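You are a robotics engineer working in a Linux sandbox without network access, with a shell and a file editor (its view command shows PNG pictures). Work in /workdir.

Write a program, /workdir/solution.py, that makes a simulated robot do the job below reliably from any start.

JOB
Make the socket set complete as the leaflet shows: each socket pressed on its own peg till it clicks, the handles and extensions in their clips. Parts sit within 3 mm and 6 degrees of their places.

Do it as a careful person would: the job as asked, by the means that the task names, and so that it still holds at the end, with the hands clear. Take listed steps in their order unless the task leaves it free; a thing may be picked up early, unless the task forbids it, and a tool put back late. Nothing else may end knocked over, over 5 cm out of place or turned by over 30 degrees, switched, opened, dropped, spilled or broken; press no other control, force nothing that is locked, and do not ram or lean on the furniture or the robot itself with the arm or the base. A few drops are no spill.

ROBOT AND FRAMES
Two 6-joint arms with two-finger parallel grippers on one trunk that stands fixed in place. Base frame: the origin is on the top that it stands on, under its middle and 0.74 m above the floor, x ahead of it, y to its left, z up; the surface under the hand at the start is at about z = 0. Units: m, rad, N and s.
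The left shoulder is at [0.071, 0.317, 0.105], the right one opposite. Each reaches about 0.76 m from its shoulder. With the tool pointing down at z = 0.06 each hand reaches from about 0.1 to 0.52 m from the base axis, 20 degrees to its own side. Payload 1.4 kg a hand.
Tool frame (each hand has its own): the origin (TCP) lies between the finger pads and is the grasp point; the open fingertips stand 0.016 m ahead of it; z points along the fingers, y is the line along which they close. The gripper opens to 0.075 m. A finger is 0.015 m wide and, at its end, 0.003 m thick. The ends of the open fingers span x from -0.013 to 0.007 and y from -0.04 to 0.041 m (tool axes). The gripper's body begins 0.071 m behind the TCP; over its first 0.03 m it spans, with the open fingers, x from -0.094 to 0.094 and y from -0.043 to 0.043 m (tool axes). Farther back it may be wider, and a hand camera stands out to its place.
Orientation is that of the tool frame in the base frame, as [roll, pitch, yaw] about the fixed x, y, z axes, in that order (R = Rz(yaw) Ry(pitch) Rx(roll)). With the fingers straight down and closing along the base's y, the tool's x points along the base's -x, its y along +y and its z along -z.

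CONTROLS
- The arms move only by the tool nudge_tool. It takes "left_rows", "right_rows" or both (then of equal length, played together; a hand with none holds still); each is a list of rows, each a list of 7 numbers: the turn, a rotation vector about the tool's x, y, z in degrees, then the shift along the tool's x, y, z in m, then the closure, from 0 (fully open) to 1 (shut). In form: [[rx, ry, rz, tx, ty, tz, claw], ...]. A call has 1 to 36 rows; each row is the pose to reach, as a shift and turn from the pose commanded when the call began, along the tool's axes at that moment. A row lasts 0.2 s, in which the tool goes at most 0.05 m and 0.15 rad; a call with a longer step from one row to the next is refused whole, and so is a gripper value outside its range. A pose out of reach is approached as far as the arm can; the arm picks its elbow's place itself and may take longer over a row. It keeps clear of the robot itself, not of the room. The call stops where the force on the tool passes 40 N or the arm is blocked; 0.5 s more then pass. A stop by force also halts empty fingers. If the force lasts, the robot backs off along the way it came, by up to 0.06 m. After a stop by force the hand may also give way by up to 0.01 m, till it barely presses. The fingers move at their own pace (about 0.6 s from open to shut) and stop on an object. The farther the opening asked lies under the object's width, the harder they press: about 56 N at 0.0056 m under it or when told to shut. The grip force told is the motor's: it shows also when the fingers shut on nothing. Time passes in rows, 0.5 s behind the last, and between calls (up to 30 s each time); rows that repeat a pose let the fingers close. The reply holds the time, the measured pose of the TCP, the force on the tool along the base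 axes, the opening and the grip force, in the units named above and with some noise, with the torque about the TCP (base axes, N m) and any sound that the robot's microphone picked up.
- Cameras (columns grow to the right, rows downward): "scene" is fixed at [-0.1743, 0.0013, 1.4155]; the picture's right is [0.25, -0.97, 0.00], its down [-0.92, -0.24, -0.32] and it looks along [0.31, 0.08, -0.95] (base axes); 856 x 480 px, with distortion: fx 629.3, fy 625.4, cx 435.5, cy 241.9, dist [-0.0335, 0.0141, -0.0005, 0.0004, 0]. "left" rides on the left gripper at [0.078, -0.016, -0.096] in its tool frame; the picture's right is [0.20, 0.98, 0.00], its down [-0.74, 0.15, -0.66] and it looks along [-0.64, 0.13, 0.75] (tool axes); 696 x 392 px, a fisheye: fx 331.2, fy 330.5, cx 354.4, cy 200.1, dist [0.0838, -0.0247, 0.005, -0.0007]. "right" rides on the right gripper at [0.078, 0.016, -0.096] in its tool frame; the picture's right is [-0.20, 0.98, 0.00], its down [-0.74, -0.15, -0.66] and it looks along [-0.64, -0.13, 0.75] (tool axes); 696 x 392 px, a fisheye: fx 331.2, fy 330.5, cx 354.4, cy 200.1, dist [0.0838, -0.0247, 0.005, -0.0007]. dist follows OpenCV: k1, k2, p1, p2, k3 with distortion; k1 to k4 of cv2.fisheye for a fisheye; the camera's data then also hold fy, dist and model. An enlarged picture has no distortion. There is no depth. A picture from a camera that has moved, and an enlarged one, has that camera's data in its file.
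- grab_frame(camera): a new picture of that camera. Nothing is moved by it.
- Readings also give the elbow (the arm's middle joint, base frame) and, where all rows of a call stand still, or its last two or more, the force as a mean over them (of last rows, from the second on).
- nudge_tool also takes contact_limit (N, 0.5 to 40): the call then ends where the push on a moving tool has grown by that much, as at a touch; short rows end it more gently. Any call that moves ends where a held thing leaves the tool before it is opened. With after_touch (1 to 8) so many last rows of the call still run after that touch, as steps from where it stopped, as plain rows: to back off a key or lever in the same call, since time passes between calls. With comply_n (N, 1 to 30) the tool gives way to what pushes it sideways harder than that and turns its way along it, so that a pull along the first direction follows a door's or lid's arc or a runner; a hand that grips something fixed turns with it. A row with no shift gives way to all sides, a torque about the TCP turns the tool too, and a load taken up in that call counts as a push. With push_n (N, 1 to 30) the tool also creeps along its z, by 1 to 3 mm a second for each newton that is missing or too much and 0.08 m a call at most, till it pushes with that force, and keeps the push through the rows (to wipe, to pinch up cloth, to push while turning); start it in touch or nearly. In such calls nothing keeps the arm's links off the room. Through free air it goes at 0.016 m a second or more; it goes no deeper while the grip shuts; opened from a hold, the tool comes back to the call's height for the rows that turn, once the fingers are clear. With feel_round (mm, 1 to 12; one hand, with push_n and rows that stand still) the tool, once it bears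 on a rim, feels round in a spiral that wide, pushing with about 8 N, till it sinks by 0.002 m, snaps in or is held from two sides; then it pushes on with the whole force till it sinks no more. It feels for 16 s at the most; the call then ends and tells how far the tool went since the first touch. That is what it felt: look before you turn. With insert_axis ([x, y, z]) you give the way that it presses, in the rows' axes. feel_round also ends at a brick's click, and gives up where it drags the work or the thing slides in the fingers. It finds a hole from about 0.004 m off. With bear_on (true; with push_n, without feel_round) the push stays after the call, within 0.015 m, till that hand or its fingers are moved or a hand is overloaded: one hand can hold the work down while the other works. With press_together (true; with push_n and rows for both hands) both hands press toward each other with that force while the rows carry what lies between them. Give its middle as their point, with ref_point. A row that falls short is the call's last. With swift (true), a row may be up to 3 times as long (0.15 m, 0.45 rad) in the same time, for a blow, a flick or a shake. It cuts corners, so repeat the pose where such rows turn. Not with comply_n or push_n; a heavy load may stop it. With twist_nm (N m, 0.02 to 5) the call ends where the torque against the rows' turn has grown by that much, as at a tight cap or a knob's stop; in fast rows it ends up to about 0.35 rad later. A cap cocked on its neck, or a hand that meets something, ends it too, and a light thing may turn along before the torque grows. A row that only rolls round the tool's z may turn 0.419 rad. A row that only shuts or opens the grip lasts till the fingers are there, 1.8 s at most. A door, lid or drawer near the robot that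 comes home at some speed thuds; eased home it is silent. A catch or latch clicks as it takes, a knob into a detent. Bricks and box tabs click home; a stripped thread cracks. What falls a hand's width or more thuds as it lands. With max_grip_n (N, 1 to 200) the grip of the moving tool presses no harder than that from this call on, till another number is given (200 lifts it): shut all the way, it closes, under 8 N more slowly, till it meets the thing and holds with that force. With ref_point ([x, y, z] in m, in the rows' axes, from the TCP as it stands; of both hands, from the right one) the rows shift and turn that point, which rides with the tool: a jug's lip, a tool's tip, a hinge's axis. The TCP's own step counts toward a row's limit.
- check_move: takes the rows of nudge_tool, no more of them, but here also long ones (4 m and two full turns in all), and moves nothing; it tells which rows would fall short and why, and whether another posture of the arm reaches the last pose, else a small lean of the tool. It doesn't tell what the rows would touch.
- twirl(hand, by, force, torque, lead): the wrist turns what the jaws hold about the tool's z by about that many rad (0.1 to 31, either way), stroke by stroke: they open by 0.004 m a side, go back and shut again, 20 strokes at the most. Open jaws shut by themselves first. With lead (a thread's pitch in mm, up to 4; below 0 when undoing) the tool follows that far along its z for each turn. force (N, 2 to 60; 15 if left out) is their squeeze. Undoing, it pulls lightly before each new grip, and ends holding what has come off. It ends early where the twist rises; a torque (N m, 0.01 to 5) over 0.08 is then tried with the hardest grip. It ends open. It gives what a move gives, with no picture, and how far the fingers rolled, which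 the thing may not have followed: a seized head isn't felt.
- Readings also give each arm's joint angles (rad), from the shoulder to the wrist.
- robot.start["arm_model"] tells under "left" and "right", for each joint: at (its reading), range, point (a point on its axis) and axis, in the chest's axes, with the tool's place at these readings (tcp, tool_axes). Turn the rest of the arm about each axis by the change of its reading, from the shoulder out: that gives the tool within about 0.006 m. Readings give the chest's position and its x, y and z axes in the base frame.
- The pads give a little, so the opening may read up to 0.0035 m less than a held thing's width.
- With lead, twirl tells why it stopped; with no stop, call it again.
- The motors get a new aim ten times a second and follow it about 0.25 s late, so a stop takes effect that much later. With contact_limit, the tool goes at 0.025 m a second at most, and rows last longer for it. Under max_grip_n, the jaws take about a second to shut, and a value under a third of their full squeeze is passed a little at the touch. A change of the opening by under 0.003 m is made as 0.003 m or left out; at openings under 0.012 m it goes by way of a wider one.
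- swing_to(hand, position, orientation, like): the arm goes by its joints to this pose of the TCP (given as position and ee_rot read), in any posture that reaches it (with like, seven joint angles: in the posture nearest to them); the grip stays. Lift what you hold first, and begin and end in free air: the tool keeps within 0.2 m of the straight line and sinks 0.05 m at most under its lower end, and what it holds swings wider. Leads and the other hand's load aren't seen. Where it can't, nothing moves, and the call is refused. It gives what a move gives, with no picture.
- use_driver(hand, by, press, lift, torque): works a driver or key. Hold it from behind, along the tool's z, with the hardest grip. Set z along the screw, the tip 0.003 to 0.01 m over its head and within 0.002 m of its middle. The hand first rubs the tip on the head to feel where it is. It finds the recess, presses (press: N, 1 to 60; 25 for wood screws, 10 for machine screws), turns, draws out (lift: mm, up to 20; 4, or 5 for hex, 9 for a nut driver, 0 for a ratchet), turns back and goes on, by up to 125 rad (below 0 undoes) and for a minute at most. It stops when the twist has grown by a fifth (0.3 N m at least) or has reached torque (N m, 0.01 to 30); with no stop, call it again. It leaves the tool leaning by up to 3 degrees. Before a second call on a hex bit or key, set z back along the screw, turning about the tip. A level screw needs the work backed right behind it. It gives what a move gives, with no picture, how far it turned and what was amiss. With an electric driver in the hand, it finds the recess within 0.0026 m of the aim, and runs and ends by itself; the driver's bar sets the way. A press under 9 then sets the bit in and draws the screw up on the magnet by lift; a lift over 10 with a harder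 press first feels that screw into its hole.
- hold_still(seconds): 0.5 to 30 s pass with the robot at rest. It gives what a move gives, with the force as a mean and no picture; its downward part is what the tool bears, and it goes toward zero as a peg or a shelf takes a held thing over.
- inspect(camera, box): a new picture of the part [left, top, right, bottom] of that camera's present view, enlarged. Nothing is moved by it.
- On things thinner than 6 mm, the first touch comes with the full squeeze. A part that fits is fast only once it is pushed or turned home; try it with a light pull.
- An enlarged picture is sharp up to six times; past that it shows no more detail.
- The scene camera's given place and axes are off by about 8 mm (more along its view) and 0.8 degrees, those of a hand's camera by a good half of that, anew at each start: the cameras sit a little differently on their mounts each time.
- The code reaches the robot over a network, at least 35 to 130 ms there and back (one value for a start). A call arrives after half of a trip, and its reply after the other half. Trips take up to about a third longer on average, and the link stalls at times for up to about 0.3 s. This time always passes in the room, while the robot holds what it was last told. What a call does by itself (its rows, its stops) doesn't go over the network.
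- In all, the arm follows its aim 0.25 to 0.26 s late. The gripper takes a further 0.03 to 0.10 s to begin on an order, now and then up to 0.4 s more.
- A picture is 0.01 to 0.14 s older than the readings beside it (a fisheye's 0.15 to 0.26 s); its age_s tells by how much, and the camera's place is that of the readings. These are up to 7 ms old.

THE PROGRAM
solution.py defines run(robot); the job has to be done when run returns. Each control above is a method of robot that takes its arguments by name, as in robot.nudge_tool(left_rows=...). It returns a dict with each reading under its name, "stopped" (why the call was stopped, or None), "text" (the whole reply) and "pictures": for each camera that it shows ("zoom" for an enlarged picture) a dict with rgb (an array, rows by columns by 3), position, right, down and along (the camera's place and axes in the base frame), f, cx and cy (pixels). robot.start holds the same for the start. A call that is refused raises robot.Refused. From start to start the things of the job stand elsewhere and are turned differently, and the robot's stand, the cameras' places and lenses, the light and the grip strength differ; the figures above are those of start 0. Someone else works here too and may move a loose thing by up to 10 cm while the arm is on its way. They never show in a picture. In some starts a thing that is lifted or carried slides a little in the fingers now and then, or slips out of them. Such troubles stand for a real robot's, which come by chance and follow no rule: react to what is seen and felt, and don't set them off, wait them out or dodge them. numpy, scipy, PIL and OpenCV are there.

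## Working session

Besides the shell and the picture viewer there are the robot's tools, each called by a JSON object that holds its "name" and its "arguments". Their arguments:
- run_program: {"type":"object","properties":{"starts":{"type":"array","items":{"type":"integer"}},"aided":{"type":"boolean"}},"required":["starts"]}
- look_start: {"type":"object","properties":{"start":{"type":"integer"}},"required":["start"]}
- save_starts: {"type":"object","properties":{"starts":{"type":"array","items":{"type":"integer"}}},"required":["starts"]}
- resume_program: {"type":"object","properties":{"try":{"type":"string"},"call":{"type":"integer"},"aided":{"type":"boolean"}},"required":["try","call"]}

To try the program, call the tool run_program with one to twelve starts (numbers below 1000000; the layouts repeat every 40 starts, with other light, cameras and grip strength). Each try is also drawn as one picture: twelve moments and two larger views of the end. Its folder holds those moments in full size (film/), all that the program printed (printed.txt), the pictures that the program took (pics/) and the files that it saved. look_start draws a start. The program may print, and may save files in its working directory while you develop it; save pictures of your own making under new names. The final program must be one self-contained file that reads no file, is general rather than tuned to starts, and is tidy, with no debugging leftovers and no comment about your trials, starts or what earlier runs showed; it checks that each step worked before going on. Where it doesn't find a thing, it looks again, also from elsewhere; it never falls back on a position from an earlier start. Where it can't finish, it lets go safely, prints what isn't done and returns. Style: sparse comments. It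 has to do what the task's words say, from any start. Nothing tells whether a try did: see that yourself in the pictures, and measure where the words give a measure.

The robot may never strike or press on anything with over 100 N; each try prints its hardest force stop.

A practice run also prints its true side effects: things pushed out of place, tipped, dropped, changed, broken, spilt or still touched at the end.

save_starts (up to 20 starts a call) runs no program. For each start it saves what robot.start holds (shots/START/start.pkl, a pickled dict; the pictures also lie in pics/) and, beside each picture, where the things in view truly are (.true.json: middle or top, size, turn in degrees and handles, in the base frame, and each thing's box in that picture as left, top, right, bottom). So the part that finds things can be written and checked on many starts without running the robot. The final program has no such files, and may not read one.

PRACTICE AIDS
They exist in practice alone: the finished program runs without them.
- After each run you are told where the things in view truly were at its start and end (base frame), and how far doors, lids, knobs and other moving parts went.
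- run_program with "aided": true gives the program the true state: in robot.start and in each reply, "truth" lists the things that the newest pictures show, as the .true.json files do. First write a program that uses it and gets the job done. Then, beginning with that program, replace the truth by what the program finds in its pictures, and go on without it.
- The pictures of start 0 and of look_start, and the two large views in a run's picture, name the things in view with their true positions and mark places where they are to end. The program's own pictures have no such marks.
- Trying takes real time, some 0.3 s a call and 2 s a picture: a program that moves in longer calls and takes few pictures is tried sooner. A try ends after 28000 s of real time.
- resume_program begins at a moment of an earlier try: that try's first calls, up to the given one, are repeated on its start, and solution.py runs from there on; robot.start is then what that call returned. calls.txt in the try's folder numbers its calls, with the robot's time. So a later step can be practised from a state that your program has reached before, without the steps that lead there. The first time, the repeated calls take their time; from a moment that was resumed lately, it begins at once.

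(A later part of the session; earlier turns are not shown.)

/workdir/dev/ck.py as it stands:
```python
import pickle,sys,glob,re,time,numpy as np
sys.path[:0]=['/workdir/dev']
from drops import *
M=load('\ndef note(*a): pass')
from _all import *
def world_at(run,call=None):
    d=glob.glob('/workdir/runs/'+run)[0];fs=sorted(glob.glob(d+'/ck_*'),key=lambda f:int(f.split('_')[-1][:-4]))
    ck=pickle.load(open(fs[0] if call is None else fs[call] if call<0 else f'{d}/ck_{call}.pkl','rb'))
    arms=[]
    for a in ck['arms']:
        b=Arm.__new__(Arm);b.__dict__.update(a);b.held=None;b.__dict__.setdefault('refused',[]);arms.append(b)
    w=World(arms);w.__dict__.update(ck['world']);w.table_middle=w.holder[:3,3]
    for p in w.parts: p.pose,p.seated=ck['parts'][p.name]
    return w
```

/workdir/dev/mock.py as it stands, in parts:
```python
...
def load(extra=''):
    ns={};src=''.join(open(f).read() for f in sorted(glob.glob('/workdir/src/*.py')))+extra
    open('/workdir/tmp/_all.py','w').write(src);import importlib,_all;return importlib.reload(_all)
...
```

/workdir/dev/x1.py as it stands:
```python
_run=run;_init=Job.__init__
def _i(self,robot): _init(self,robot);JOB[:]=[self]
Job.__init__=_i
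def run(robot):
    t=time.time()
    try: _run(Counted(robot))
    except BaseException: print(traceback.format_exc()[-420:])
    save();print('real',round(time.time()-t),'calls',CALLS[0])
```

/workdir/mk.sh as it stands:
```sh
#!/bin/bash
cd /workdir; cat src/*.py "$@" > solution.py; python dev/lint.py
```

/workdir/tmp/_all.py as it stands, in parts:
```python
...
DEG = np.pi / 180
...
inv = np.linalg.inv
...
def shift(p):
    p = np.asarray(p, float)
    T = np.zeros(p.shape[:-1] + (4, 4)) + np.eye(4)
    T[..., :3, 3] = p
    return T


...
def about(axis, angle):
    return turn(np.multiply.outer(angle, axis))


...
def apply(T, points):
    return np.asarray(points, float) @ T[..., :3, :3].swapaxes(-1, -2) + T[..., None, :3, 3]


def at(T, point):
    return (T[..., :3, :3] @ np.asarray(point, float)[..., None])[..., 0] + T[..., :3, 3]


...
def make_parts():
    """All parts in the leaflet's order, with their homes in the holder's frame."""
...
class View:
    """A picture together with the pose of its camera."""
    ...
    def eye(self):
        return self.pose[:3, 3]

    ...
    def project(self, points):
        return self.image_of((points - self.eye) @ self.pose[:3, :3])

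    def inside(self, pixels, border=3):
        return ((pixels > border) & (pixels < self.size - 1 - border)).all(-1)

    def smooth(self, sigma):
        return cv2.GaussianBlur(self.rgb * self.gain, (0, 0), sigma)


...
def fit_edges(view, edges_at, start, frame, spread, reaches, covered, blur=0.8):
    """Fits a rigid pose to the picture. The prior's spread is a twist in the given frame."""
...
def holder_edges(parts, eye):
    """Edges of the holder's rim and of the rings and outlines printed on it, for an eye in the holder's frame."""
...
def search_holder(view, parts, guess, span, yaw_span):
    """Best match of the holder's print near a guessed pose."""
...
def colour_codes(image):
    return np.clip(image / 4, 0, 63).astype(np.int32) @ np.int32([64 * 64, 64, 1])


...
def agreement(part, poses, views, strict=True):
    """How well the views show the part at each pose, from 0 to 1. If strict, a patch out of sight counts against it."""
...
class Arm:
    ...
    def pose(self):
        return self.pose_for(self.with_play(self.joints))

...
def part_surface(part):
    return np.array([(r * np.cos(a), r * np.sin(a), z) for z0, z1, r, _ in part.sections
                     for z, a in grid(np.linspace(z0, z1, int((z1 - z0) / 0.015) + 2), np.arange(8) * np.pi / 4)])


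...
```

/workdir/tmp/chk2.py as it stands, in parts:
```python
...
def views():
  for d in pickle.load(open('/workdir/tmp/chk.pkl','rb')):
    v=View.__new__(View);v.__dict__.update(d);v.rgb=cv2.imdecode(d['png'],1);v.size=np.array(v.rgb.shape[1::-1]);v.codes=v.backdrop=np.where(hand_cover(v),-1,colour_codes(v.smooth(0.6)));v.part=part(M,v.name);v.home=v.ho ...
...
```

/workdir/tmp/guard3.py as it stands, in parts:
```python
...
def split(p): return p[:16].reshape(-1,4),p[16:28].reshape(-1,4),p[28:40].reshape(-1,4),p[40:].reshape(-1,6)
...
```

View /workdir/tmp/a.png

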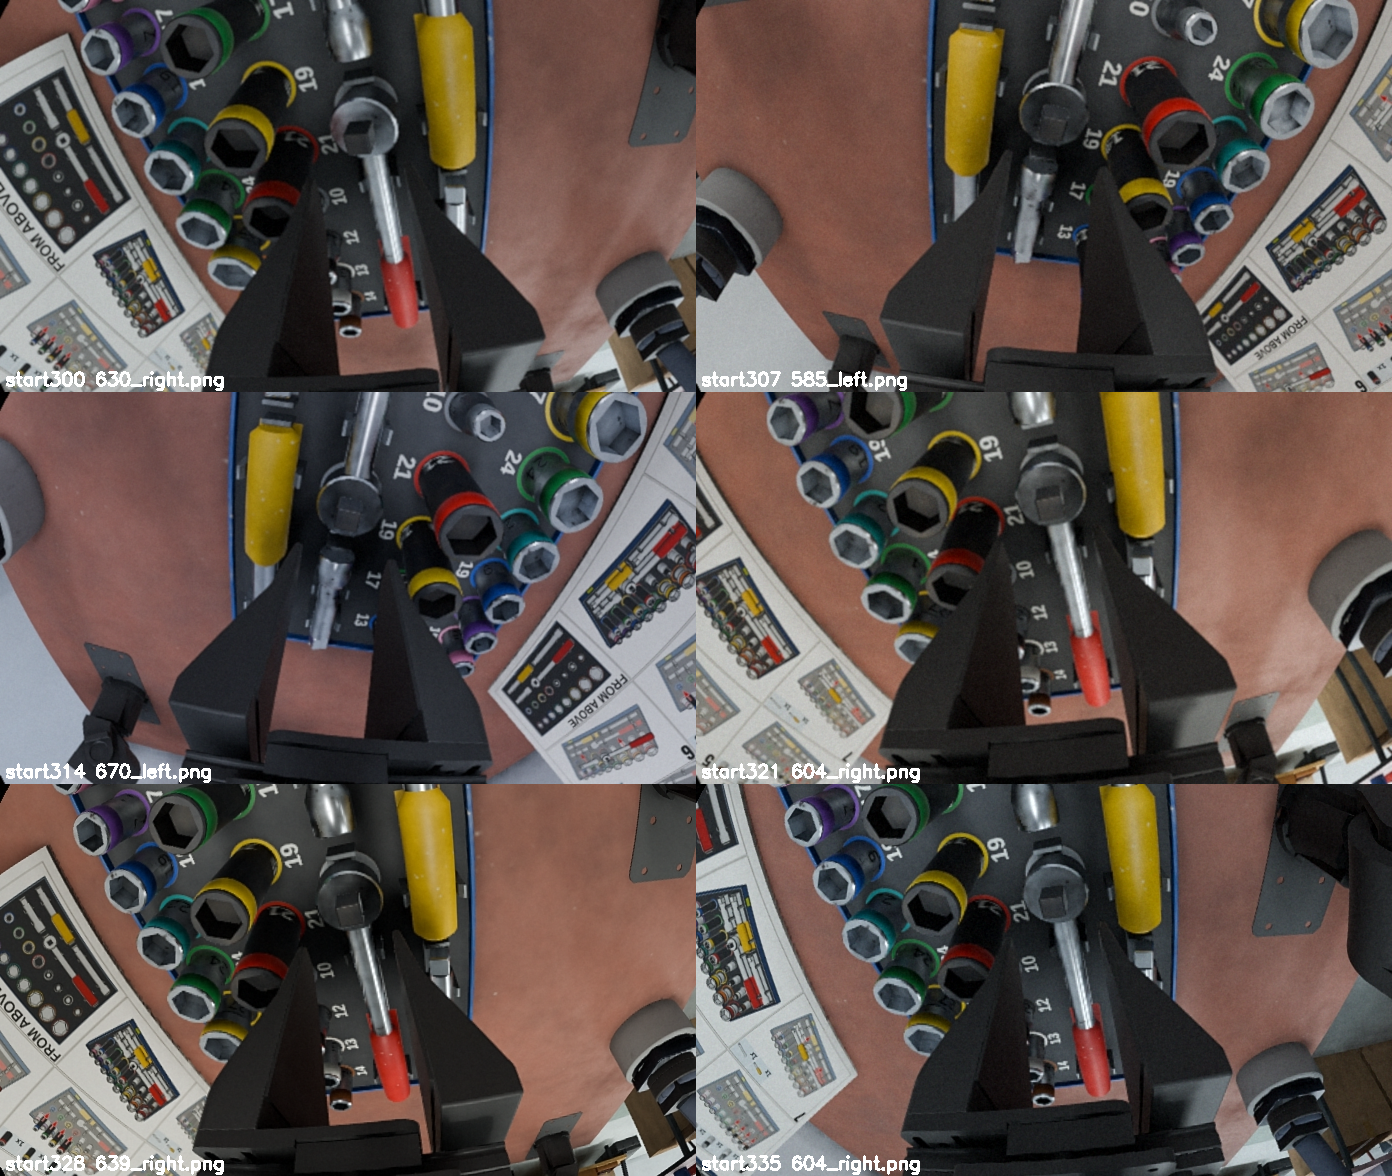

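```bash
cd /workdir && cat runs/057_start328/pics/652_right.json | cut -c1-700; cat > tmp/ends.py <<'E'
"""for each run, crops of the five sockets that the truth list leaves out, from the last picture that shows each well"""
import sys;sys.path[:0]=['dev']
from ck import *
import json,cv2
rows=[]
for d in sorted(glob.glob('runs/'+sys.argv[1]+'*')):
    fs=sorted(glob.glob(d+'/pics/*.png'),key=lambda f:int(f.split('/')[-1].split('_')[0]))
    fs=[f for f in fs if 'zoom' not in f and 'scene' not in f][-7:];parts=make_parts();views=[]
    H=shift([.31,float(sys.argv[2]) if len(sys.argv)>2 else 0,0])@about(Z,-np.pi/2)
    for f in fs:
        j=json.load(open(f[:-4]+'.json'));j['rgb']=cv2.imread(f)[...,::-1].copy();v=View(j);v.name=f.split('/')[-1];views.append(v)
    tiles_=[]
    for v in views:
        ground=v.eye+v.pose[:3,2]*(-v.eye[2]/v.pose[2,2]);g=search_holder(v,parts,shift([.31,ground[1],0])@about(Z,-np.pi/2),.25,12*DEG)
        fit=fit_edges(v,lambda T:holder_edges(parts,at(inv(T),v.eye)),g,v.pose,np.repeat((.03,.1),3),(20,12,8,5,3,2,2),np.zeros(v.size[::-1],bool))
        v.H=fit.pose;v.n=fit.inliers
    for p in parts[11:16]:
        best=None
        for v in views:
            if v.n<120: continue
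            pts=v.project(apply(v.H@p.home,part_surface(p)));top=v.project(at(v.H@p.home,Z*(p.length-.008))[None])[0]
            if not v.inside(pts,2).all(): continue
            v.gain=np.ones(3,np.float32);v.codes=v.backdrop=colour_codes(v.smooth(.6))
            s=agreement(p,(v.H@p.home)[None],[v],strict=False)[0]*(np.ptp(pts,axis=0).max()**.3)
            if best is None or s>best[0]: best=(s,v,pts)
        if best is None: tiles_.append(np.zeros((190,190,3),np.uint8));continue
        _,v,pts=best;c=(pts.min(0)+pts.max(0))/2;h=np.ptp(pts,axis=0).max()/2+14;k=95/h
        t=cv2.warpAffine(v.rgb[...,::-1],np.array([[k,0,95-k*c[0]],[0,k,95-k*c[1]]]),(190,190),flags=cv2.INTER_CUBIC)
        t=np.uint8(255*(t/255)**.7);cv2.polylines(t,[cv2.convexHull(np.int32((pts-c)*k+95))],True,(255,0,255),1)
        cv2.putText(t,d.split('start')[1]+' '+p.name[:-7],(2,186),0,.42,(255,255,255),1);tiles_.append(t)
    rows.append(np.hstack(tiles_))
cv2.imwrite('tmp/a.png',np.vstack(rows))
E
timeout 500 python tmp/ends.py 057
```

```text
{"position": [0.108, -0.1156, 0.2024], "right": [0.4979, 0.8671, -0.0144], "down": [0.4777, -0.2603, 0.8391], "along": [0.7239, -0.4247, -0.5438], "f": 331.2, "cx": 354.4, "cy": 200.1, "fy": 330.5, "dist": [0.0838, -0.0247, 0.005, -0.0007], "model": "fisheye", "age_s": 0.226}
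```

View /workdir/tmp/a.png

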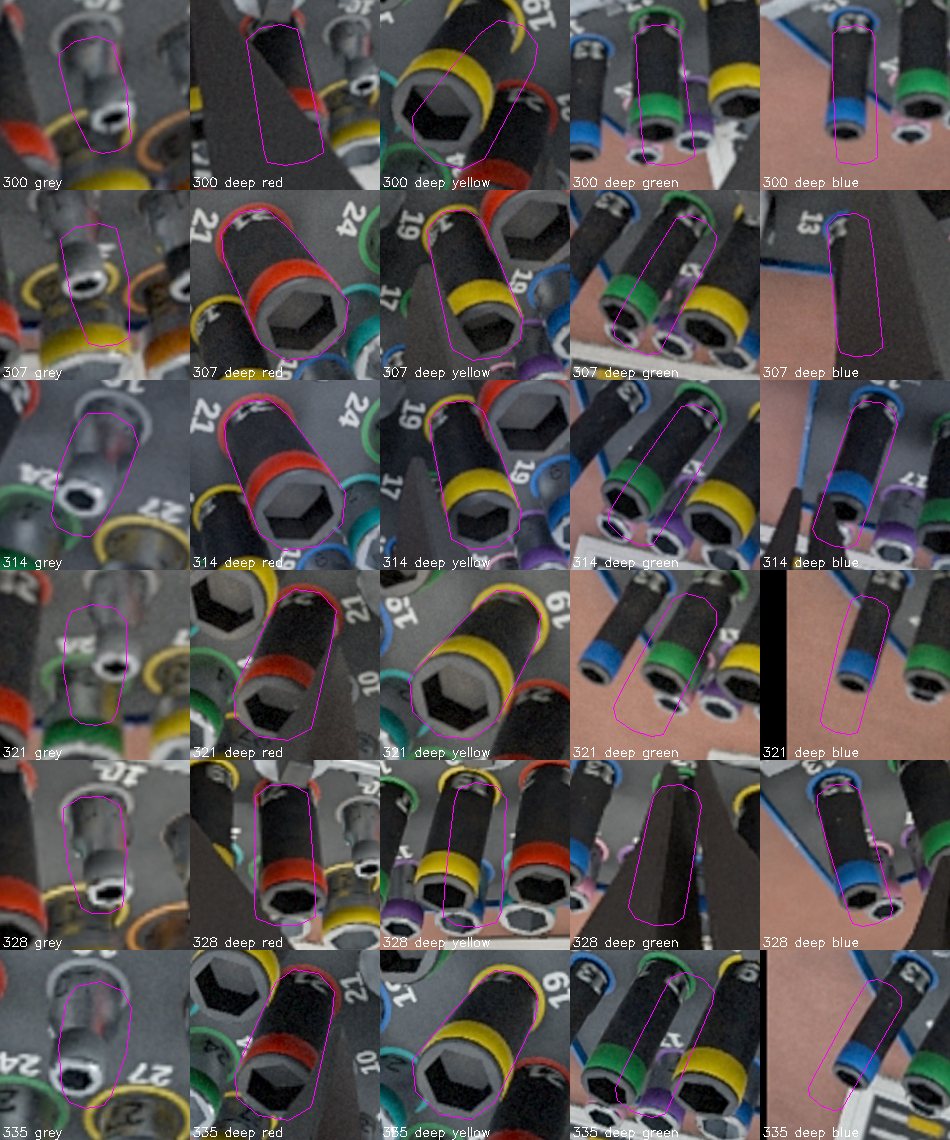

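{"name": "run_program", "arguments": {"starts": [342,349,356,363,370,377]}}

```text
start 342: the program ran to its end; ended at 1907 s after 881 calls; force stops 0; side effects: none; picture: runs/058_start342/film.png
truly, at the start (base frame, m): socket holder middle [0.352, -0.122, 0.018], turned -94.0 degrees; ratchet handle middle [0.322, 0.333, 0.017], turned 3.0 degrees; short extension middle [0.428, -0.437, 0.01], turned -63.0 degrees; long extension middle [0.26, -0.545, 0.009], turned 11.0 degrees; spinner handle middle [0.463, 0.214, 0.013], turned -121.0 degrees; red-banded socket middle [0.107, 0.023, 0.021], turned -113.0 degrees; orange-banded socket middle [0.107, -0.459, 0.021], turned -7.0 degrees; yellow-banded socket middle [0.21, 0.133, 0.021], turned 46.0 degrees; green-banded socket middle [0.276, -0.41, 0.021], turned 82.0 degrees; teal-banded socket middle [0.366, 0.26, 0.019], turned -126.0 degrees; blue-banded socket middle [0.18, -0.344, 0.019], turned -67.0 degrees; purple-banded socket middle [0.168, 0.201, 0.019], turned 27.0 degrees; pink-banded socket middle [0.355, -0.372, 0.019], turned 121.0 degrees; brown-banded socket middle [0.266, 0.192, 0.019], turned -73.0 degrees; white-banded socket middle [0.279, -0.462, 0.019], turned -80.0 degrees; black-banded socket middle [0.172, 0.264, 0.019], turned 141.0 degrees
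truly, at the end (base frame, m): socket holder middle [0.352, -0.122, 0.018], turned -94.0 degrees; ratchet handle middle [0.317, -0.063, 0.036], turned -94.0 degrees; short extension middle [0.305, -0.241, 0.031], turned -94.0 degrees; long extension middle [0.273, -0.027, 0.031], turned -94.0 degrees; spinner handle middle [0.262, -0.202, 0.031], turned -94.0 degrees; red-banded socket middle [0.44, 0.023, 0.033], turned -65.0 degrees; orange-banded socket middle [0.436, -0.03, 0.033], turned 153.0 degrees; yellow-banded socket middle [0.433, -0.081, 0.033], turned 24.0 degrees; green-banded socket middle [0.43, -0.127, 0.033], turned 169.0 degrees; teal-banded socket middle [0.427, -0.171, 0.031], turned 166.0 degrees; blue-banded socket middle [0.424, -0.21, 0.032], turned -61.0 degrees; purple-banded socket middle [0.421, -0.247, 0.031], turned -6.0 degrees; pink-banded socket middle [0.419, -0.281, 0.031], turned 68.0 degrees; brown-banded socket middle [0.376, 0.029, 0.031], turned -84.0 degrees; white-banded socket middle [0.373, -0.014, 0.031], turned -4.0 degrees; black-banded socket middle [0.37, -0.058, 0.031], turned -20.0 degrees
Setback: the blue socket slipped out of the right hand.
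Setback: the deep red socket slipped out of the right hand.
Setback: the deep blue socket slipped out of the right hand.
The set is complete.

start 349: the program ran to its end; ended at 1165 s after 635 calls; force stops 0; side effects: none; picture: runs/058_start349/film.png
truly, at the start (base frame, m): socket holder middle [0.27, 0.176, 0.018], turned -84.0 degrees; ratchet handle middle [0.262, 0.627, 0.017], turned -1.0 degrees; short extension middle [0.423, -0.182, 0.01], turned -112.0 degrees; long extension middle [0.262, -0.294, 0.009], turned -15.0 degrees; spinner handle middle [0.484, 0.504, 0.013], turned -118.0 degrees; red-banded socket middle [0.198, 0.419, 0.021], turned -97.0 degrees; orange-banded socket middle [0.09, -0.149, 0.021], turned 24.0 degrees; yellow-banded socket middle [0.283, 0.49, 0.021], turned 70.0 degrees; green-banded socket middle [0.296, -0.126, 0.021], turned 77.0 degrees; teal-banded socket middle [0.346, 0.549, 0.019], turned -128.0 degrees; blue-banded socket middle [0.174, -0.064, 0.019], turned -107.0 degrees; purple-banded socket middle [0.172, 0.556, 0.019], turned 23.0 degrees; pink-banded socket middle [0.376, -0.065, 0.019], turned 131.0 degrees; brown-banded socket middle [0.123, 0.42, 0.019], turned -47.0 degrees; white-banded socket middle [0.099, -0.008, 0.019], turned -20.0 degrees; black-banded socket middle [0.261, 0.543, 0.019], turned 96.0 degrees
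truly, at the end (base frame, m): socket holder middle [0.27, 0.177, 0.018], turned -84.0 degrees; ratchet handle middle [0.225, 0.229, 0.036], turned -84.0 degrees; short extension middle [0.244, 0.051, 0.031], turned -84.0 degrees; long extension middle [0.177, 0.257, 0.031], turned -84.0 degrees; spinner handle middle [0.195, 0.081, 0.031], turned -84.0 degrees; red-banded socket middle [0.332, 0.334, 0.033], turned -115.0 degrees; orange-banded socket middle [0.338, 0.281, 0.033], turned 177.0 degrees; yellow-banded socket middle [0.342, 0.231, 0.033], turned 12.0 degrees; green-banded socket middle [0.347, 0.184, 0.033], turned 109.0 degrees; teal-banded socket middle [0.352, 0.141, 0.031], turned 141.0 degrees; blue-banded socket middle [0.356, 0.101, 0.031], turned -85.0 degrees; purple-banded socket middle [0.359, 0.065, 0.031], turned -97.0 degrees; pink-banded socket middle [0.363, 0.031, 0.031], turned -160.0 degrees; brown-banded socket middle [0.268, 0.329, 0.031], turned -46.0 degrees; white-banded socket middle [0.272, 0.286, 0.032], turned 101.0 degrees; black-banded socket middle [0.277, 0.243, 0.031], turned 26.0 degrees
Setback: the pink socket slipped out of the left hand.
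The set is complete.

start 356: the program ran to its end; ended at 1120 s after 592 calls; force stops 0; side effects: none; picture: runs/058_start356/film.png
truly, at the start (base frame, m): socket holder middle [0.319, 0.084, 0.018], turned -97.0 degrees; ratchet handle middle [0.436, 0.545, 0.017], turned -12.0 degrees; short extension middle [0.423, -0.179, 0.01], turned -87.0 degrees; long extension middle [0.335, -0.348, 0.009], turned 0.0 degrees; spinner handle middle [0.443, 0.379, 0.013], turned -92.0 degrees; red-banded socket middle [0.144, 0.282, 0.021], turned -101.0 degrees; orange-banded socket middle [0.173, -0.311, 0.021], turned -24.0 degrees; yellow-banded socket middle [0.29, 0.396, 0.021], turned 73.0 degrees; green-banded socket middle [0.166, -0.203, 0.021], turned 85.0 degrees; teal-banded socket middle [0.354, 0.46, 0.019], turned -144.0 degrees; blue-banded socket middle [0.111, -0.121, 0.019], turned -69.0 degrees; purple-banded socket middle [0.178, 0.458, 0.019], turned -3.0 degrees; pink-banded socket middle [0.217, -0.173, 0.019], turned 130.0 degrees; brown-banded socket middle [0.19, 0.385, 0.019], turned -44.0 degrees; white-banded socket middle [0.181, -0.255, 0.019], turned -83.0 degrees; black-banded socket middle [0.243, 0.476, 0.019], turned 113.0 degrees
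truly, at the end (base frame, m): socket holder middle [0.319, 0.085, 0.018], turned -97.0 degrees; ratchet handle middle [0.287, 0.145, 0.036], turned -96.0 degrees; short extension middle [0.267, -0.033, 0.031], turned -98.0 degrees; long extension middle [0.246, 0.183, 0.031], turned -96.0 degrees; spinner handle middle [0.225, 0.008, 0.031], turned -96.0 degrees; red-banded socket middle [0.414, 0.225, 0.033], turned 144.0 degrees; orange-banded socket middle [0.408, 0.172, 0.033], turned 48.0 degrees; yellow-banded socket middle [0.401, 0.121, 0.033], turned -22.0 degrees; green-banded socket middle [0.396, 0.075, 0.033], turned 139.0 degrees; teal-banded socket middle [0.391, 0.032, 0.031], turned 121.0 degrees; blue-banded socket middle [0.387, -0.008, 0.031], turned -54.0 degrees; purple-banded socket middle [0.382, -0.044, 0.031], turned -139.0 degrees; pink-banded socket middle [0.378, -0.078, 0.031], turned 175.0 degrees; brown-banded socket middle [0.35, 0.234, 0.031], turned -109.0 degrees; white-banded socket middle [0.345, 0.191, 0.031], turned 49.0 degrees; black-banded socket middle [0.34, 0.148, 0.031], turned 37.0 degrees
The set is complete.

start 363: the program ran to its end; ended at 1035 s after 559 calls; force stops 0; side effects: none; picture: runs/058_start363/film.png
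truly, at the start (base frame, m): socket holder middle [0.34, -0.211, 0.018], turned -91.0 degrees; ratchet handle middle [0.439, 0.227, 0.017], turned -1.0 degrees; short extension middle [0.346, -0.567, 0.01], turned -82.0 degrees; long extension middle [0.388, -0.689, 0.009], turned 26.0 degrees; spinner handle middle [0.439, 0.084, 0.013], turned -101.0 degrees; red-banded socket middle [0.132, -0.004, 0.021], turned -58.0 degrees; orange-banded socket middle [0.085, -0.547, 0.021], turned 10.0 degrees; yellow-banded socket middle [0.276, 0.093, 0.021], turned 60.0 degrees; green-banded socket middle [0.291, -0.512, 0.021], turned 81.0 degrees; teal-banded socket middle [0.355, 0.14, 0.019], turned -133.0 degrees; blue-banded socket middle [0.129, -0.439, 0.019], turned -90.0 degrees; purple-banded socket middle [0.1, 0.157, 0.019], turned -25.0 degrees; pink-banded socket middle [0.441, -0.46, 0.019], turned 144.0 degrees; brown-banded socket middle [0.139, 0.092, 0.019], turned -58.0 degrees; white-banded socket middle [0.24, -0.437, 0.019], turned -69.0 degrees; black-banded socket middle [0.242, 0.18, 0.019], turned 78.0 degrees
truly, at the end (base frame, m): socket holder middle [0.34, -0.211, 0.018], turned -91.0 degrees; ratchet handle middle [0.302, -0.153, 0.036], turned -91.0 degrees; short extension middle [0.3, -0.332, 0.031], turned -91.0 degrees; long extension middle [0.258, -0.119, 0.031], turned -92.0 degrees; spinner handle middle [0.254, -0.295, 0.031], turned -92.0 degrees; red-banded socket middle [0.421, -0.062, 0.033], turned -106.0 degrees; orange-banded socket middle [0.42, -0.115, 0.033], turned 151.0 degrees; yellow-banded socket middle [0.419, -0.166, 0.033], turned 62.0 degrees; green-banded socket middle [0.418, -0.213, 0.033], turned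 -178.0 degrees; teal-banded socket middle [0.417, -0.256, 0.031], turned -133.0 degrees; blue-banded socket middle [0.416, -0.296, 0.031], turned -59.0 degrees; purple-banded socket middle [0.415, -0.333, 0.031], turned -54.0 degrees; pink-banded socket middle [0.414, -0.367, 0.031], turned 96.0 degrees; brown-banded socket middle [0.357, -0.059, 0.031], turned -96.0 degrees; white-banded socket middle [0.356, -0.102, 0.031], turned -12.0 degrees; black-banded socket middle [0.355, -0.145, 0.031], turned 49.0 degrees
The set is complete.

start 370: the program ran to its end; ended at 1095 s after 572 calls; force stops 0; side effects: none; picture: runs/058_start370/film.png
truly, at the start (base frame, m): socket holder middle [0.345, -0.118, 0.018], turned -94.0 degrees; ratchet handle middle [0.271, 0.369, 0.017], turned 4.0 degrees; short extension middle [0.481, -0.387, 0.01], turned -59.0 degrees; long extension middle [0.316, -0.581, 0.009], turned -13.0 degrees; spinner handle middle [0.419, 0.203, 0.013], turned -78.0 degrees; red-banded socket middle [0.126, 0.002, 0.021], turned -100.0 degrees; orange-banded socket middle [0.15, -0.39, 0.021], turned -39.0 degrees; green-banded socket middle [0.289, -0.422, 0.021], turned 58.0 degrees; teal-banded socket middle [0.332, 0.248, 0.019], turned -161.0 degrees; blue-banded socket middle [0.217, -0.362, 0.019], turned -97.0 degrees; purple-banded socket middle [0.225, 0.302, 0.019], turned 23.0 degrees; pink-banded socket middle [0.41, -0.377, 0.019], turned 167.0 degrees; brown-banded socket middle [0.343, 0.2, 0.019], turned -14.0 degrees; white-banded socket middle [0.228, -0.419, 0.019], turned -55.0 degrees; black-banded socket middle [0.309, 0.299, 0.019], turned 118.0 degrees; grey-banded socket middle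 [0.168, -0.468, 0.019], turned 139.0 degrees
truly, at the end (base frame, m): socket holder middle [0.345, -0.118, 0.018], turned -94.0 degrees; ratchet handle middle [0.31, -0.059, 0.036], turned -94.0 degrees; short extension middle [0.299, -0.237, 0.031], turned -94.0 degrees; long extension middle [0.267, -0.023, 0.031], turned -93.0 degrees; spinner handle middle [0.256, -0.198, 0.031], turned -94.0 degrees; red-banded socket middle [0.433, 0.028, 0.033], turned -61.0 degrees; orange-banded socket middle [0.429, -0.026, 0.033], turned -121.0 degrees; yellow-banded socket middle [0.426, -0.077, 0.033], turned 22.0 degrees; blue-banded socket middle [0.418, -0.206, 0.031], turned 22.0 degrees; purple-banded socket middle [0.415, -0.243, 0.031], turned -90.0 degrees; pink-banded socket middle [0.413, -0.277, 0.031], turned 116.0 degrees; brown-banded socket middle [0.369, 0.033, 0.031], turned -36.0 degrees; white-banded socket middle [0.366, -0.01, 0.031], turned 14.0 degrees; black-banded socket middle [0.363, -0.053, 0.031], turned 77.0 degrees; grey-banded socket middle [0.361, -0.097, 0.031], turned -132.0 degrees; red-banded deep socket middle [0.358, -0.14, 0.045], turned 18.0 degrees
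The set is complete.

start 377: the program ran to its end; ended at 1189 s after 629 calls; force stops 1, the hardest at 40 N; side effects: none; picture: runs/058_start377/film.png
truly, at the start (base frame, m): socket holder middle [0.315, -0.216, 0.018], turned -87.0 degrees; ratchet handle middle [0.398, 0.252, 0.017], turned -18.0 degrees; short extension middle [0.359, -0.552, 0.01], turned -64.0 degrees; long extension middle [0.217, -0.671, 0.009], turned 20.0 degrees; spinner handle middle [0.417, 0.085, 0.013], turned -90.0 degrees; red-banded socket middle [0.117, -0.025, 0.021], turned -114.0 degrees; orange-banded socket middle [0.189, -0.578, 0.021], turned 2.0 degrees; yellow-banded socket middle [0.159, 0.041, 0.021], turned 88.0 degrees; green-banded socket middle [0.282, -0.517, 0.021], turned 73.0 degrees; teal-banded socket middle [0.298, 0.104, 0.019], turned -98.0 degrees; blue-banded socket middle [0.202, -0.459, 0.019], turned -94.0 degrees; purple-banded socket middle [0.129, 0.167, 0.019], turned 4.0 degrees; pink-banded socket middle [0.328, -0.456, 0.019], turned 170.0 degrees; brown-banded socket middle [0.198, 0.1, 0.019], turned -26.0 degrees; black-banded socket middle [0.242, 0.175, 0.019], turned 92.0 degrees; grey-banded socket middle [0.258, -0.59, 0.019], turned 136.0 degrees
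truly, at the end (base frame, m): socket holder middle [0.315, -0.216, 0.018], turned -87.0 degrees; ratchet handle middle [0.273, -0.162, 0.036], turned -87.0 degrees; short extension middle [0.285, -0.34, 0.031], turned -86.0 degrees; long extension middle [0.225, -0.132, 0.031], turned -87.0 degrees; spinner handle middle [0.236, -0.307, 0.031], turned -87.0 degrees; red-banded socket middle [0.383, -0.061, 0.033], turned -39.0 degrees; orange-banded socket middle [0.387, -0.115, 0.033], turned 137.0 degrees; yellow-banded socket middle [0.39, -0.165, 0.033], turned 73.0 degrees; green-banded socket middle [0.392, -0.212, 0.033], turned 178.0 degrees; teal-banded socket middle [0.395, -0.255, 0.031], turned 148.0 degrees; blue-banded socket middle [0.397, -0.295, 0.031], turned -99.0 degrees; purple-banded socket middle [0.4, -0.332, 0.031], turned -41.0 degrees; pink-banded socket middle [0.402, -0.366, 0.031], turned 136.0 degrees; brown-banded socket middle [0.319, -0.063, 0.031], turned -52.0 degrees; white-banded socket middle [0.322, -0.107, 0.031], turned 107.0 degrees; black-banded socket middle [0.325, -0.15, 0.031], turned 57.0 degrees
Setback: the red socket slipped out of the right hand.
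The set is complete.
```

```bash
cd /workdir && sed -i 's/for p in parts\[11:16\]:/for p in parts[3:5]+parts[11:16]:/; s/;cv2.polylines(t,\[cv2.convexHull(np.int32((pts-c)\*k+95))\],True,(255,0,255),1)//; s/\.max()\/2+14/.max()\/2+24/; s/\[-7:\];parts/[-9:];parts/' tmp/ends.py && sed -i 's/v.gain=np.ones(3,np.float32);v.codes=v.backdrop=colour_codes(v.smooth(.6))/v.gain=np.ones(3,np.float32);v.codes=v.backdrop=colour_codes(v.smooth(.6))\n            if abs(top[0]-354)<150 and top[1]>150+.9*abs(top[0]-354)-60 and top[1]>170: continue/' tmp/ends.py && timeout 550 python tmp/ends.py 058
```

```text
(no output)
```

View /workdir/tmp/a.png

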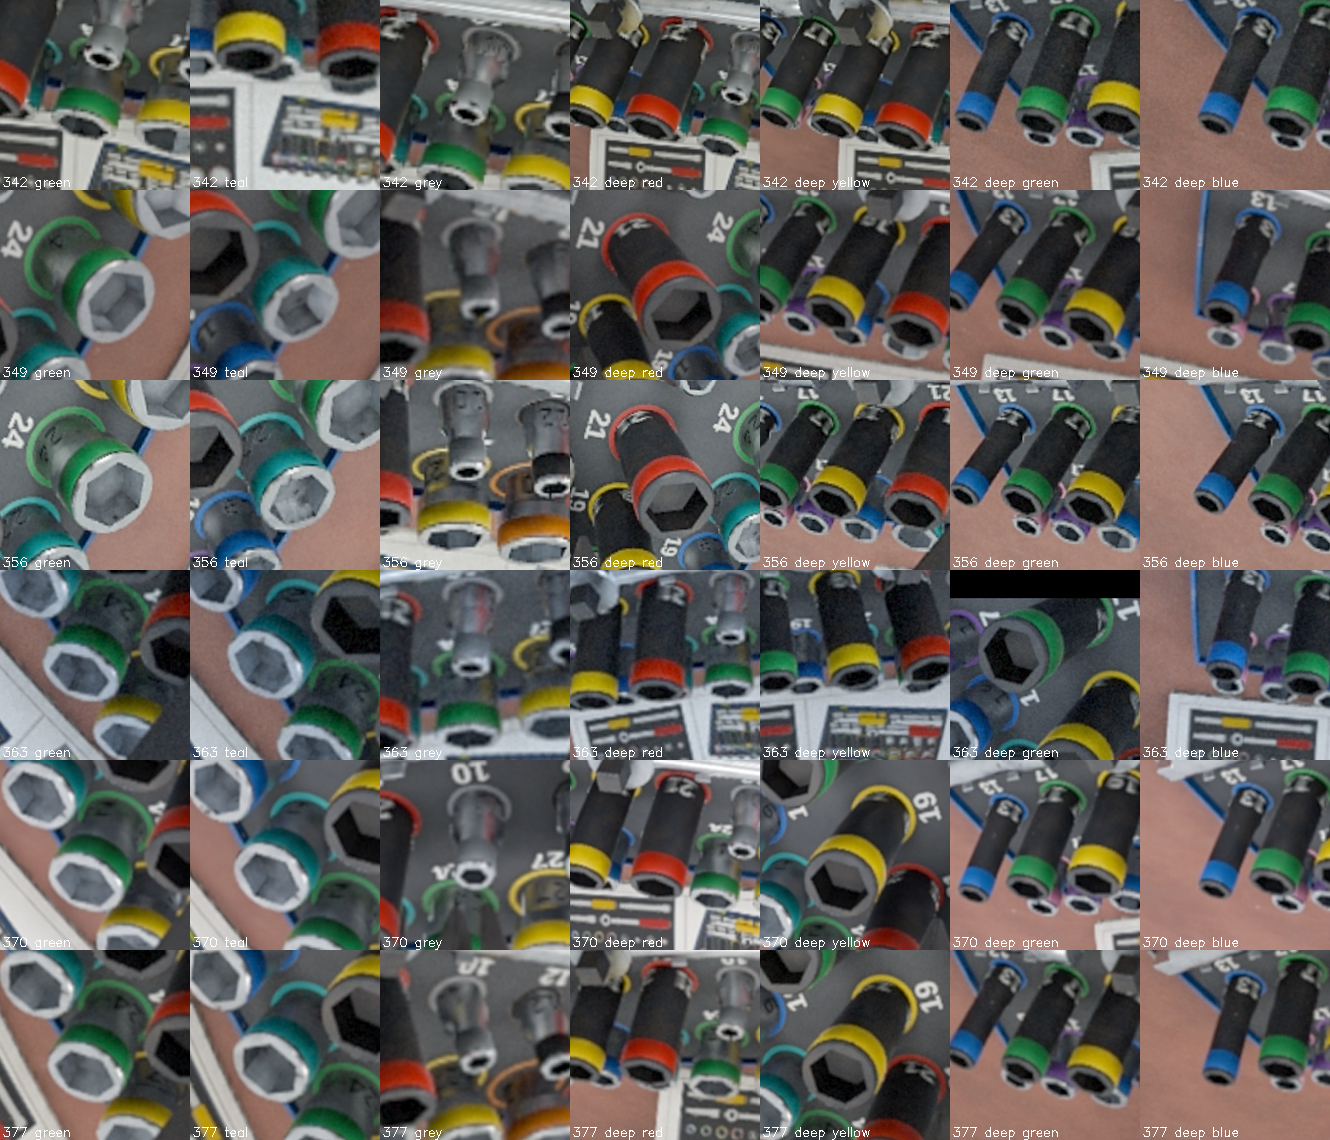

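```bash
cd /workdir && cmp solution.py bak/final1.py && ./mk.sh dev/dbg.py dev/x1.py
```

```text
unused: []
```

{"name": "run_program", "arguments": {"starts": [328,335,377,300,314], "aided": true}}

```text
start 328: the program ran to its end; ended at 1347 s after 725 calls; force stops 0; side effects: none; picture: runs/059_start328/film.png
truly, at the start (base frame, m): socket holder middle [0.338, -0.202, 0.018], turned -92.0 degrees; ratchet handle middle [0.296, 0.26, 0.017], turned 4.0 degrees; short extension middle [0.469, -0.527, 0.01], turned -61.0 degrees; long extension middle [0.294, -0.664, 0.009], turned 9.0 degrees; spinner handle middle [0.437, 0.105, 0.013], turned -108.0 degrees; red-banded socket middle [0.104, -0.052, 0.021], turned -89.0 degrees; orange-banded socket middle [0.099, -0.578, 0.021], turned -2.0 degrees; yellow-banded socket middle [0.278, 0.085, 0.021], turned 77.0 degrees; green-banded socket middle [0.285, -0.519, 0.021], turned 71.0 degrees; teal-banded socket middle [0.352, 0.192, 0.019], turned -132.0 degrees; blue-banded socket middle [0.171, -0.398, 0.019], turned -112.0 degrees; purple-banded socket middle [0.097, 0.091, 0.019], turned 20.0 degrees; pink-banded socket middle [0.444, -0.45, 0.019], turned 153.0 degrees; brown-banded socket middle [0.262, 0.142, 0.019], turned -41.0 degrees; white-banded socket middle [0.14, -0.5, 0.019], turned -45.0 degrees; black-banded socket middle [0.209, 0.135, 0.019], turned 72.0 degrees
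truly, at the end (base frame, m): socket holder middle [0.338, -0.202, 0.018], turned -92.0 degrees; ratchet handle middle [0.301, -0.145, 0.036], turned -92.0 degrees; short extension middle [0.297, -0.324, 0.031], turned -92.0 degrees; long extension middle [0.256, -0.111, 0.031], turned -91.0 degrees; spinner handle middle [0.251, -0.286, 0.031], turned -92.0 degrees; red-banded socket middle [0.42, -0.054, 0.033], turned -141.0 degrees; orange-banded socket middle [0.419, -0.108, 0.033], turned 140.0 degrees; yellow-banded socket middle [0.417, -0.158, 0.033], turned 75.0 degrees; green-banded socket middle [0.416, -0.205, 0.033], turned 169.0 degrees; teal-banded socket middle [0.415, -0.249, 0.032], turned -155.0 degrees; blue-banded socket middle [0.413, -0.288, 0.031], turned -94.0 degrees; purple-banded socket middle [0.412, -0.325, 0.031], turned -145.0 degrees; pink-banded socket middle [0.411, -0.359, 0.031], turned 99.0 degrees; brown-banded socket middle [0.356, -0.051, 0.031], turned -52.0 degrees; white-banded socket middle [0.355, -0.094, 0.031], turned 62.0 degrees; black-banded socket middle [0.354, -0.138, 0.031], turned 20.0 degrees
The set is complete.
real 1135 calls 725

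start 335: the program ran to its end; ended at 1140 s after 567 calls; force stops 0; side effects: none; picture: runs/059_start335/film.png
truly, at the start (base frame, m): socket holder middle [0.276, -0.224, 0.018], turned -85.0 degrees; ratchet handle middle [0.245, 0.243, 0.017], turned -13.0 degrees; short extension middle [0.355, -0.583, 0.01], turned -83.0 degrees; long extension middle [0.323, -0.666, 0.009], turned -1.0 degrees; spinner handle middle [0.513, 0.058, 0.013], turned -115.0 degrees; red-banded socket middle [0.152, 0.02, 0.021], turned -71.0 degrees; orange-banded socket middle [0.096, -0.535, 0.021], turned 28.0 degrees; yellow-banded socket middle [0.279, 0.099, 0.021], turned 68.0 degrees; green-banded socket middle [0.3, -0.523, 0.021], turned 75.0 degrees; teal-banded socket middle [0.342, 0.152, 0.019], turned -137.0 degrees; blue-banded socket middle [0.168, -0.483, 0.019], turned -103.0 degrees; purple-banded socket middle [0.156, 0.088, 0.019], turned 19.0 degrees; pink-banded socket middle [0.368, -0.457, 0.019], turned -177.0 degrees; brown-banded socket middle [0.08, -0.038, 0.019], turned -12.0 degrees; white-banded socket middle [0.161, -0.533, 0.019], turned -72.0 degrees; black-banded socket middle [0.281, 0.161, 0.019], turned 118.0 degrees
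truly, at the end (base frame, m): socket holder middle [0.276, -0.224, 0.018], turned -85.0 degrees; ratchet handle middle [0.233, -0.171, 0.036], turned -85.0 degrees; short extension middle [0.25, -0.35, 0.031], turned -85.0 degrees; long extension middle [0.185, -0.142, 0.031], turned -85.0 degrees; spinner handle middle [0.201, -0.318, 0.031], turned -85.0 degrees; red-banded socket middle [0.341, -0.067, 0.033], turned -104.0 degrees; orange-banded socket middle [0.345, -0.121, 0.033], turned 176.0 degrees; yellow-banded socket middle [0.35, -0.171, 0.033], turned 65.0 degrees; green-banded socket middle [0.354, -0.218, 0.033], turned -179.0 degrees; teal-banded socket middle [0.358, -0.261, 0.031], turned -138.0 degrees; blue-banded socket middle [0.361, -0.301, 0.031], turned -106.0 degrees; purple-banded socket middle [0.365, -0.337, 0.031], turned -124.0 degrees; pink-banded socket middle [0.368, -0.371, 0.031], turned 178.0 degrees; brown-banded socket middle [0.277, -0.072, 0.031], turned -44.0 degrees; white-banded socket middle [0.281, -0.115, 0.031], turned 33.0 degrees; black-banded socket middle [0.285, -0.158, 0.031], turned 55.0 degrees
The set is complete.
real 942 calls 567

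start 377: the program ran to its end; ended at 1095 s after 562 calls; force stops 0; side effects: none; picture: runs/059_start377/film.png
truly, at the start (base frame, m): socket holder middle [0.315, -0.216, 0.018], turned -87.0 degrees; ratchet handle middle [0.398, 0.252, 0.017], turned -18.0 degrees; short extension middle [0.359, -0.552, 0.01], turned -64.0 degrees; long extension middle [0.217, -0.671, 0.009], turned 20.0 degrees; spinner handle middle [0.417, 0.085, 0.013], turned -90.0 degrees; red-banded socket middle [0.117, -0.025, 0.021], turned -114.0 degrees; orange-banded socket middle [0.189, -0.578, 0.021], turned 2.0 degrees; yellow-banded socket middle [0.159, 0.041, 0.021], turned 88.0 degrees; green-banded socket middle [0.282, -0.517, 0.021], turned 73.0 degrees; teal-banded socket middle [0.298, 0.104, 0.019], turned -98.0 degrees; blue-banded socket middle [0.202, -0.459, 0.019], turned -94.0 degrees; purple-banded socket middle [0.129, 0.167, 0.019], turned 4.0 degrees; pink-banded socket middle [0.328, -0.456, 0.019], turned 170.0 degrees; brown-banded socket middle [0.198, 0.1, 0.019], turned -26.0 degrees; black-banded socket middle [0.242, 0.175, 0.019], turned 92.0 degrees; grey-banded socket middle [0.258, -0.59, 0.019], turned 136.0 degrees
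truly, at the end (base frame, m): socket holder middle [0.315, -0.216, 0.018], turned -87.0 degrees; ratchet handle middle [0.273, -0.162, 0.036], turned -87.0 degrees; short extension middle [0.285, -0.34, 0.031], turned -87.0 degrees; long extension middle [0.225, -0.132, 0.031], turned -87.0 degrees; spinner handle middle [0.236, -0.307, 0.031], turned -86.0 degrees; red-banded socket middle [0.383, -0.061, 0.033], turned -155.0 degrees; orange-banded socket middle [0.387, -0.114, 0.033], turned 142.0 degrees; yellow-banded socket middle [0.39, -0.165, 0.033], turned 74.0 degrees; green-banded socket middle [0.392, -0.212, 0.033], turned 179.0 degrees; teal-banded socket middle [0.395, -0.255, 0.031], turned 148.0 degrees; blue-banded socket middle [0.398, -0.295, 0.031], turned -109.0 degrees; purple-banded socket middle [0.4, -0.332, 0.031], turned -41.0 degrees; pink-banded socket middle [0.402, -0.366, 0.031], turned 134.0 degrees; brown-banded socket middle [0.32, -0.063, 0.031], turned -51.0 degrees; white-banded socket middle [0.322, -0.107, 0.031], turned 106.0 degrees; black-banded socket middle [0.325, -0.15, 0.031], turned 58.0 degrees
The set is complete.
real 927 calls 562

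start 300: the program ran to its end; ended at 1761 s after 842 calls; force stops 0; side effects: none; picture: runs/059_start300/film.png
truly, at the start (base frame, m): socket holder middle [0.331, -0.22, 0.018], turned -88.0 degrees; ratchet handle middle [0.367, 0.27, 0.017], turned -9.0 degrees; short extension middle [0.368, -0.548, 0.01], turned -104.0 degrees; long extension middle [0.193, -0.666, 0.009], turned -20.0 degrees; spinner handle middle [0.426, 0.117, 0.013], turned -88.0 degrees; red-banded socket middle [0.101, 0.002, 0.021], turned -57.0 degrees; orange-banded socket middle [0.14, -0.544, 0.021], turned -38.0 degrees; yellow-banded socket middle [0.278, 0.094, 0.021], turned 71.0 degrees; green-banded socket middle [0.274, -0.516, 0.021], turned 70.0 degrees; teal-banded socket middle [0.352, 0.148, 0.019], turned -114.0 degrees; blue-banded socket middle [0.17, -0.432, 0.019], turned -77.0 degrees; purple-banded socket middle [0.168, 0.076, 0.019], turned 7.0 degrees; pink-banded socket middle [0.433, -0.454, 0.019], turned 136.0 degrees; brown-banded socket middle [0.218, 0.09, 0.019], turned -50.0 degrees; white-banded socket middle [0.202, -0.519, 0.019], turned -31.0 degrees; black-banded socket middle [0.219, 0.145, 0.019], turned 142.0 degrees
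truly, at the end (base frame, m): socket holder middle [0.331, -0.22, 0.018], turned -88.0 degrees; ratchet handle middle [0.29, -0.165, 0.036], turned -88.0 degrees; short extension middle [0.298, -0.343, 0.031], turned -88.0 degrees; long extension middle [0.244, -0.133, 0.031], turned -88.0 degrees; spinner handle middle [0.25, -0.309, 0.031], turned -89.0 degrees; red-banded socket middle [0.403, -0.066, 0.033], turned 52.0 degrees; orange-banded socket middle [0.405, -0.12, 0.033], turned 115.0 degrees; yellow-banded socket middle [0.407, -0.171, 0.033], turned 79.0 degrees; green-banded socket middle [0.409, -0.217, 0.033], turned 169.0 degrees; teal-banded socket middle [0.41, -0.261, 0.031], turned 131.0 degrees; blue-banded socket middle [0.412, -0.301, 0.031], turned -69.0 degrees; purple-banded socket middle [0.413, -0.337, 0.031], turned -125.0 degrees; pink-banded socket middle [0.414, -0.371, 0.031], turned 95.0 degrees; brown-banded socket middle [0.339, -0.067, 0.031], turned -41.0 degrees; white-banded socket middle [0.341, -0.111, 0.031], turned 62.0 degrees; black-banded socket middle [0.343, -0.154, 0.031], turned 49.0 degrees
The set is complete.
real 1345 calls 842

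start 314: the program ran to its end; ended at 1190 s after 637 calls; force stops 0; side effects: none; picture: runs/059_start314/film.png
truly, at the start (base frame, m): socket holder middle [0.334, 0.094, 0.018], turned -88.0 degrees; ratchet handle middle [0.247, 0.527, 0.017], turned -5.0 degrees; short extension middle [0.459, -0.265, 0.01], turned -99.0 degrees; long extension middle [0.283, -0.389, 0.009], turned -27.0 degrees; spinner handle middle [0.466, 0.419, 0.013], turned -84.0 degrees; red-banded socket middle [0.152, 0.29, 0.021], turned -88.0 degrees; orange-banded socket middle [0.16, -0.304, 0.021], turned -18.0 degrees; yellow-banded socket middle [0.275, 0.387, 0.021], turned 65.0 degrees; green-banded socket middle [0.272, -0.232, 0.021], turned 74.0 degrees; teal-banded socket middle [0.4, 0.385, 0.019], turned -152.0 degrees; blue-banded socket middle [0.153, -0.158, 0.019], turned -78.0 degrees; pink-banded socket middle [0.341, -0.173, 0.019], turned 136.0 degrees; brown-banded socket middle [0.202, 0.436, 0.019], turned -56.0 degrees; white-banded socket middle [0.29, -0.164, 0.019], turned -60.0 degrees; black-banded socket middle [0.341, 0.467, 0.019], turned 90.0 degrees; grey-banded socket middle [0.339, -0.29, 0.019], turned 93.0 degrees
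truly, at the end (base frame, m): socket holder middle [0.334, 0.094, 0.018], turned -88.0 degrees; ratchet handle middle [0.293, 0.149, 0.036], turned -88.0 degrees; short extension middle [0.301, -0.03, 0.031], turned -87.0 degrees; long extension middle [0.247, 0.18, 0.031], turned -87.0 degrees; spinner handle middle [0.254, 0.004, 0.031], turned -88.0 degrees; red-banded socket middle [0.406, 0.248, 0.033], turned -127.0 degrees; orange-banded socket middle [0.408, 0.194, 0.033], turned 41.0 degrees; yellow-banded socket middle [0.41, 0.143, 0.033], turned -14.0 degrees; green-banded socket middle [0.412, 0.097, 0.033], turned 135.0 degrees; teal-banded socket middle [0.414, 0.054, 0.031], turned 138.0 degrees; blue-banded socket middle [0.415, 0.013, 0.031], turned -28.0 degrees; purple-banded socket middle [0.417, -0.023, 0.031], turned -129.0 degrees; pink-banded socket middle [0.418, -0.058, 0.031], turned -175.0 degrees; brown-banded socket middle [0.342, 0.247, 0.031], turned -105.0 degrees; white-banded socket middle [0.344, 0.203, 0.031], turned -20.0 degrees; black-banded socket middle [0.346, 0.16, 0.031], turned 30.0 degrees
The set is complete.
real 1011 calls 637
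```

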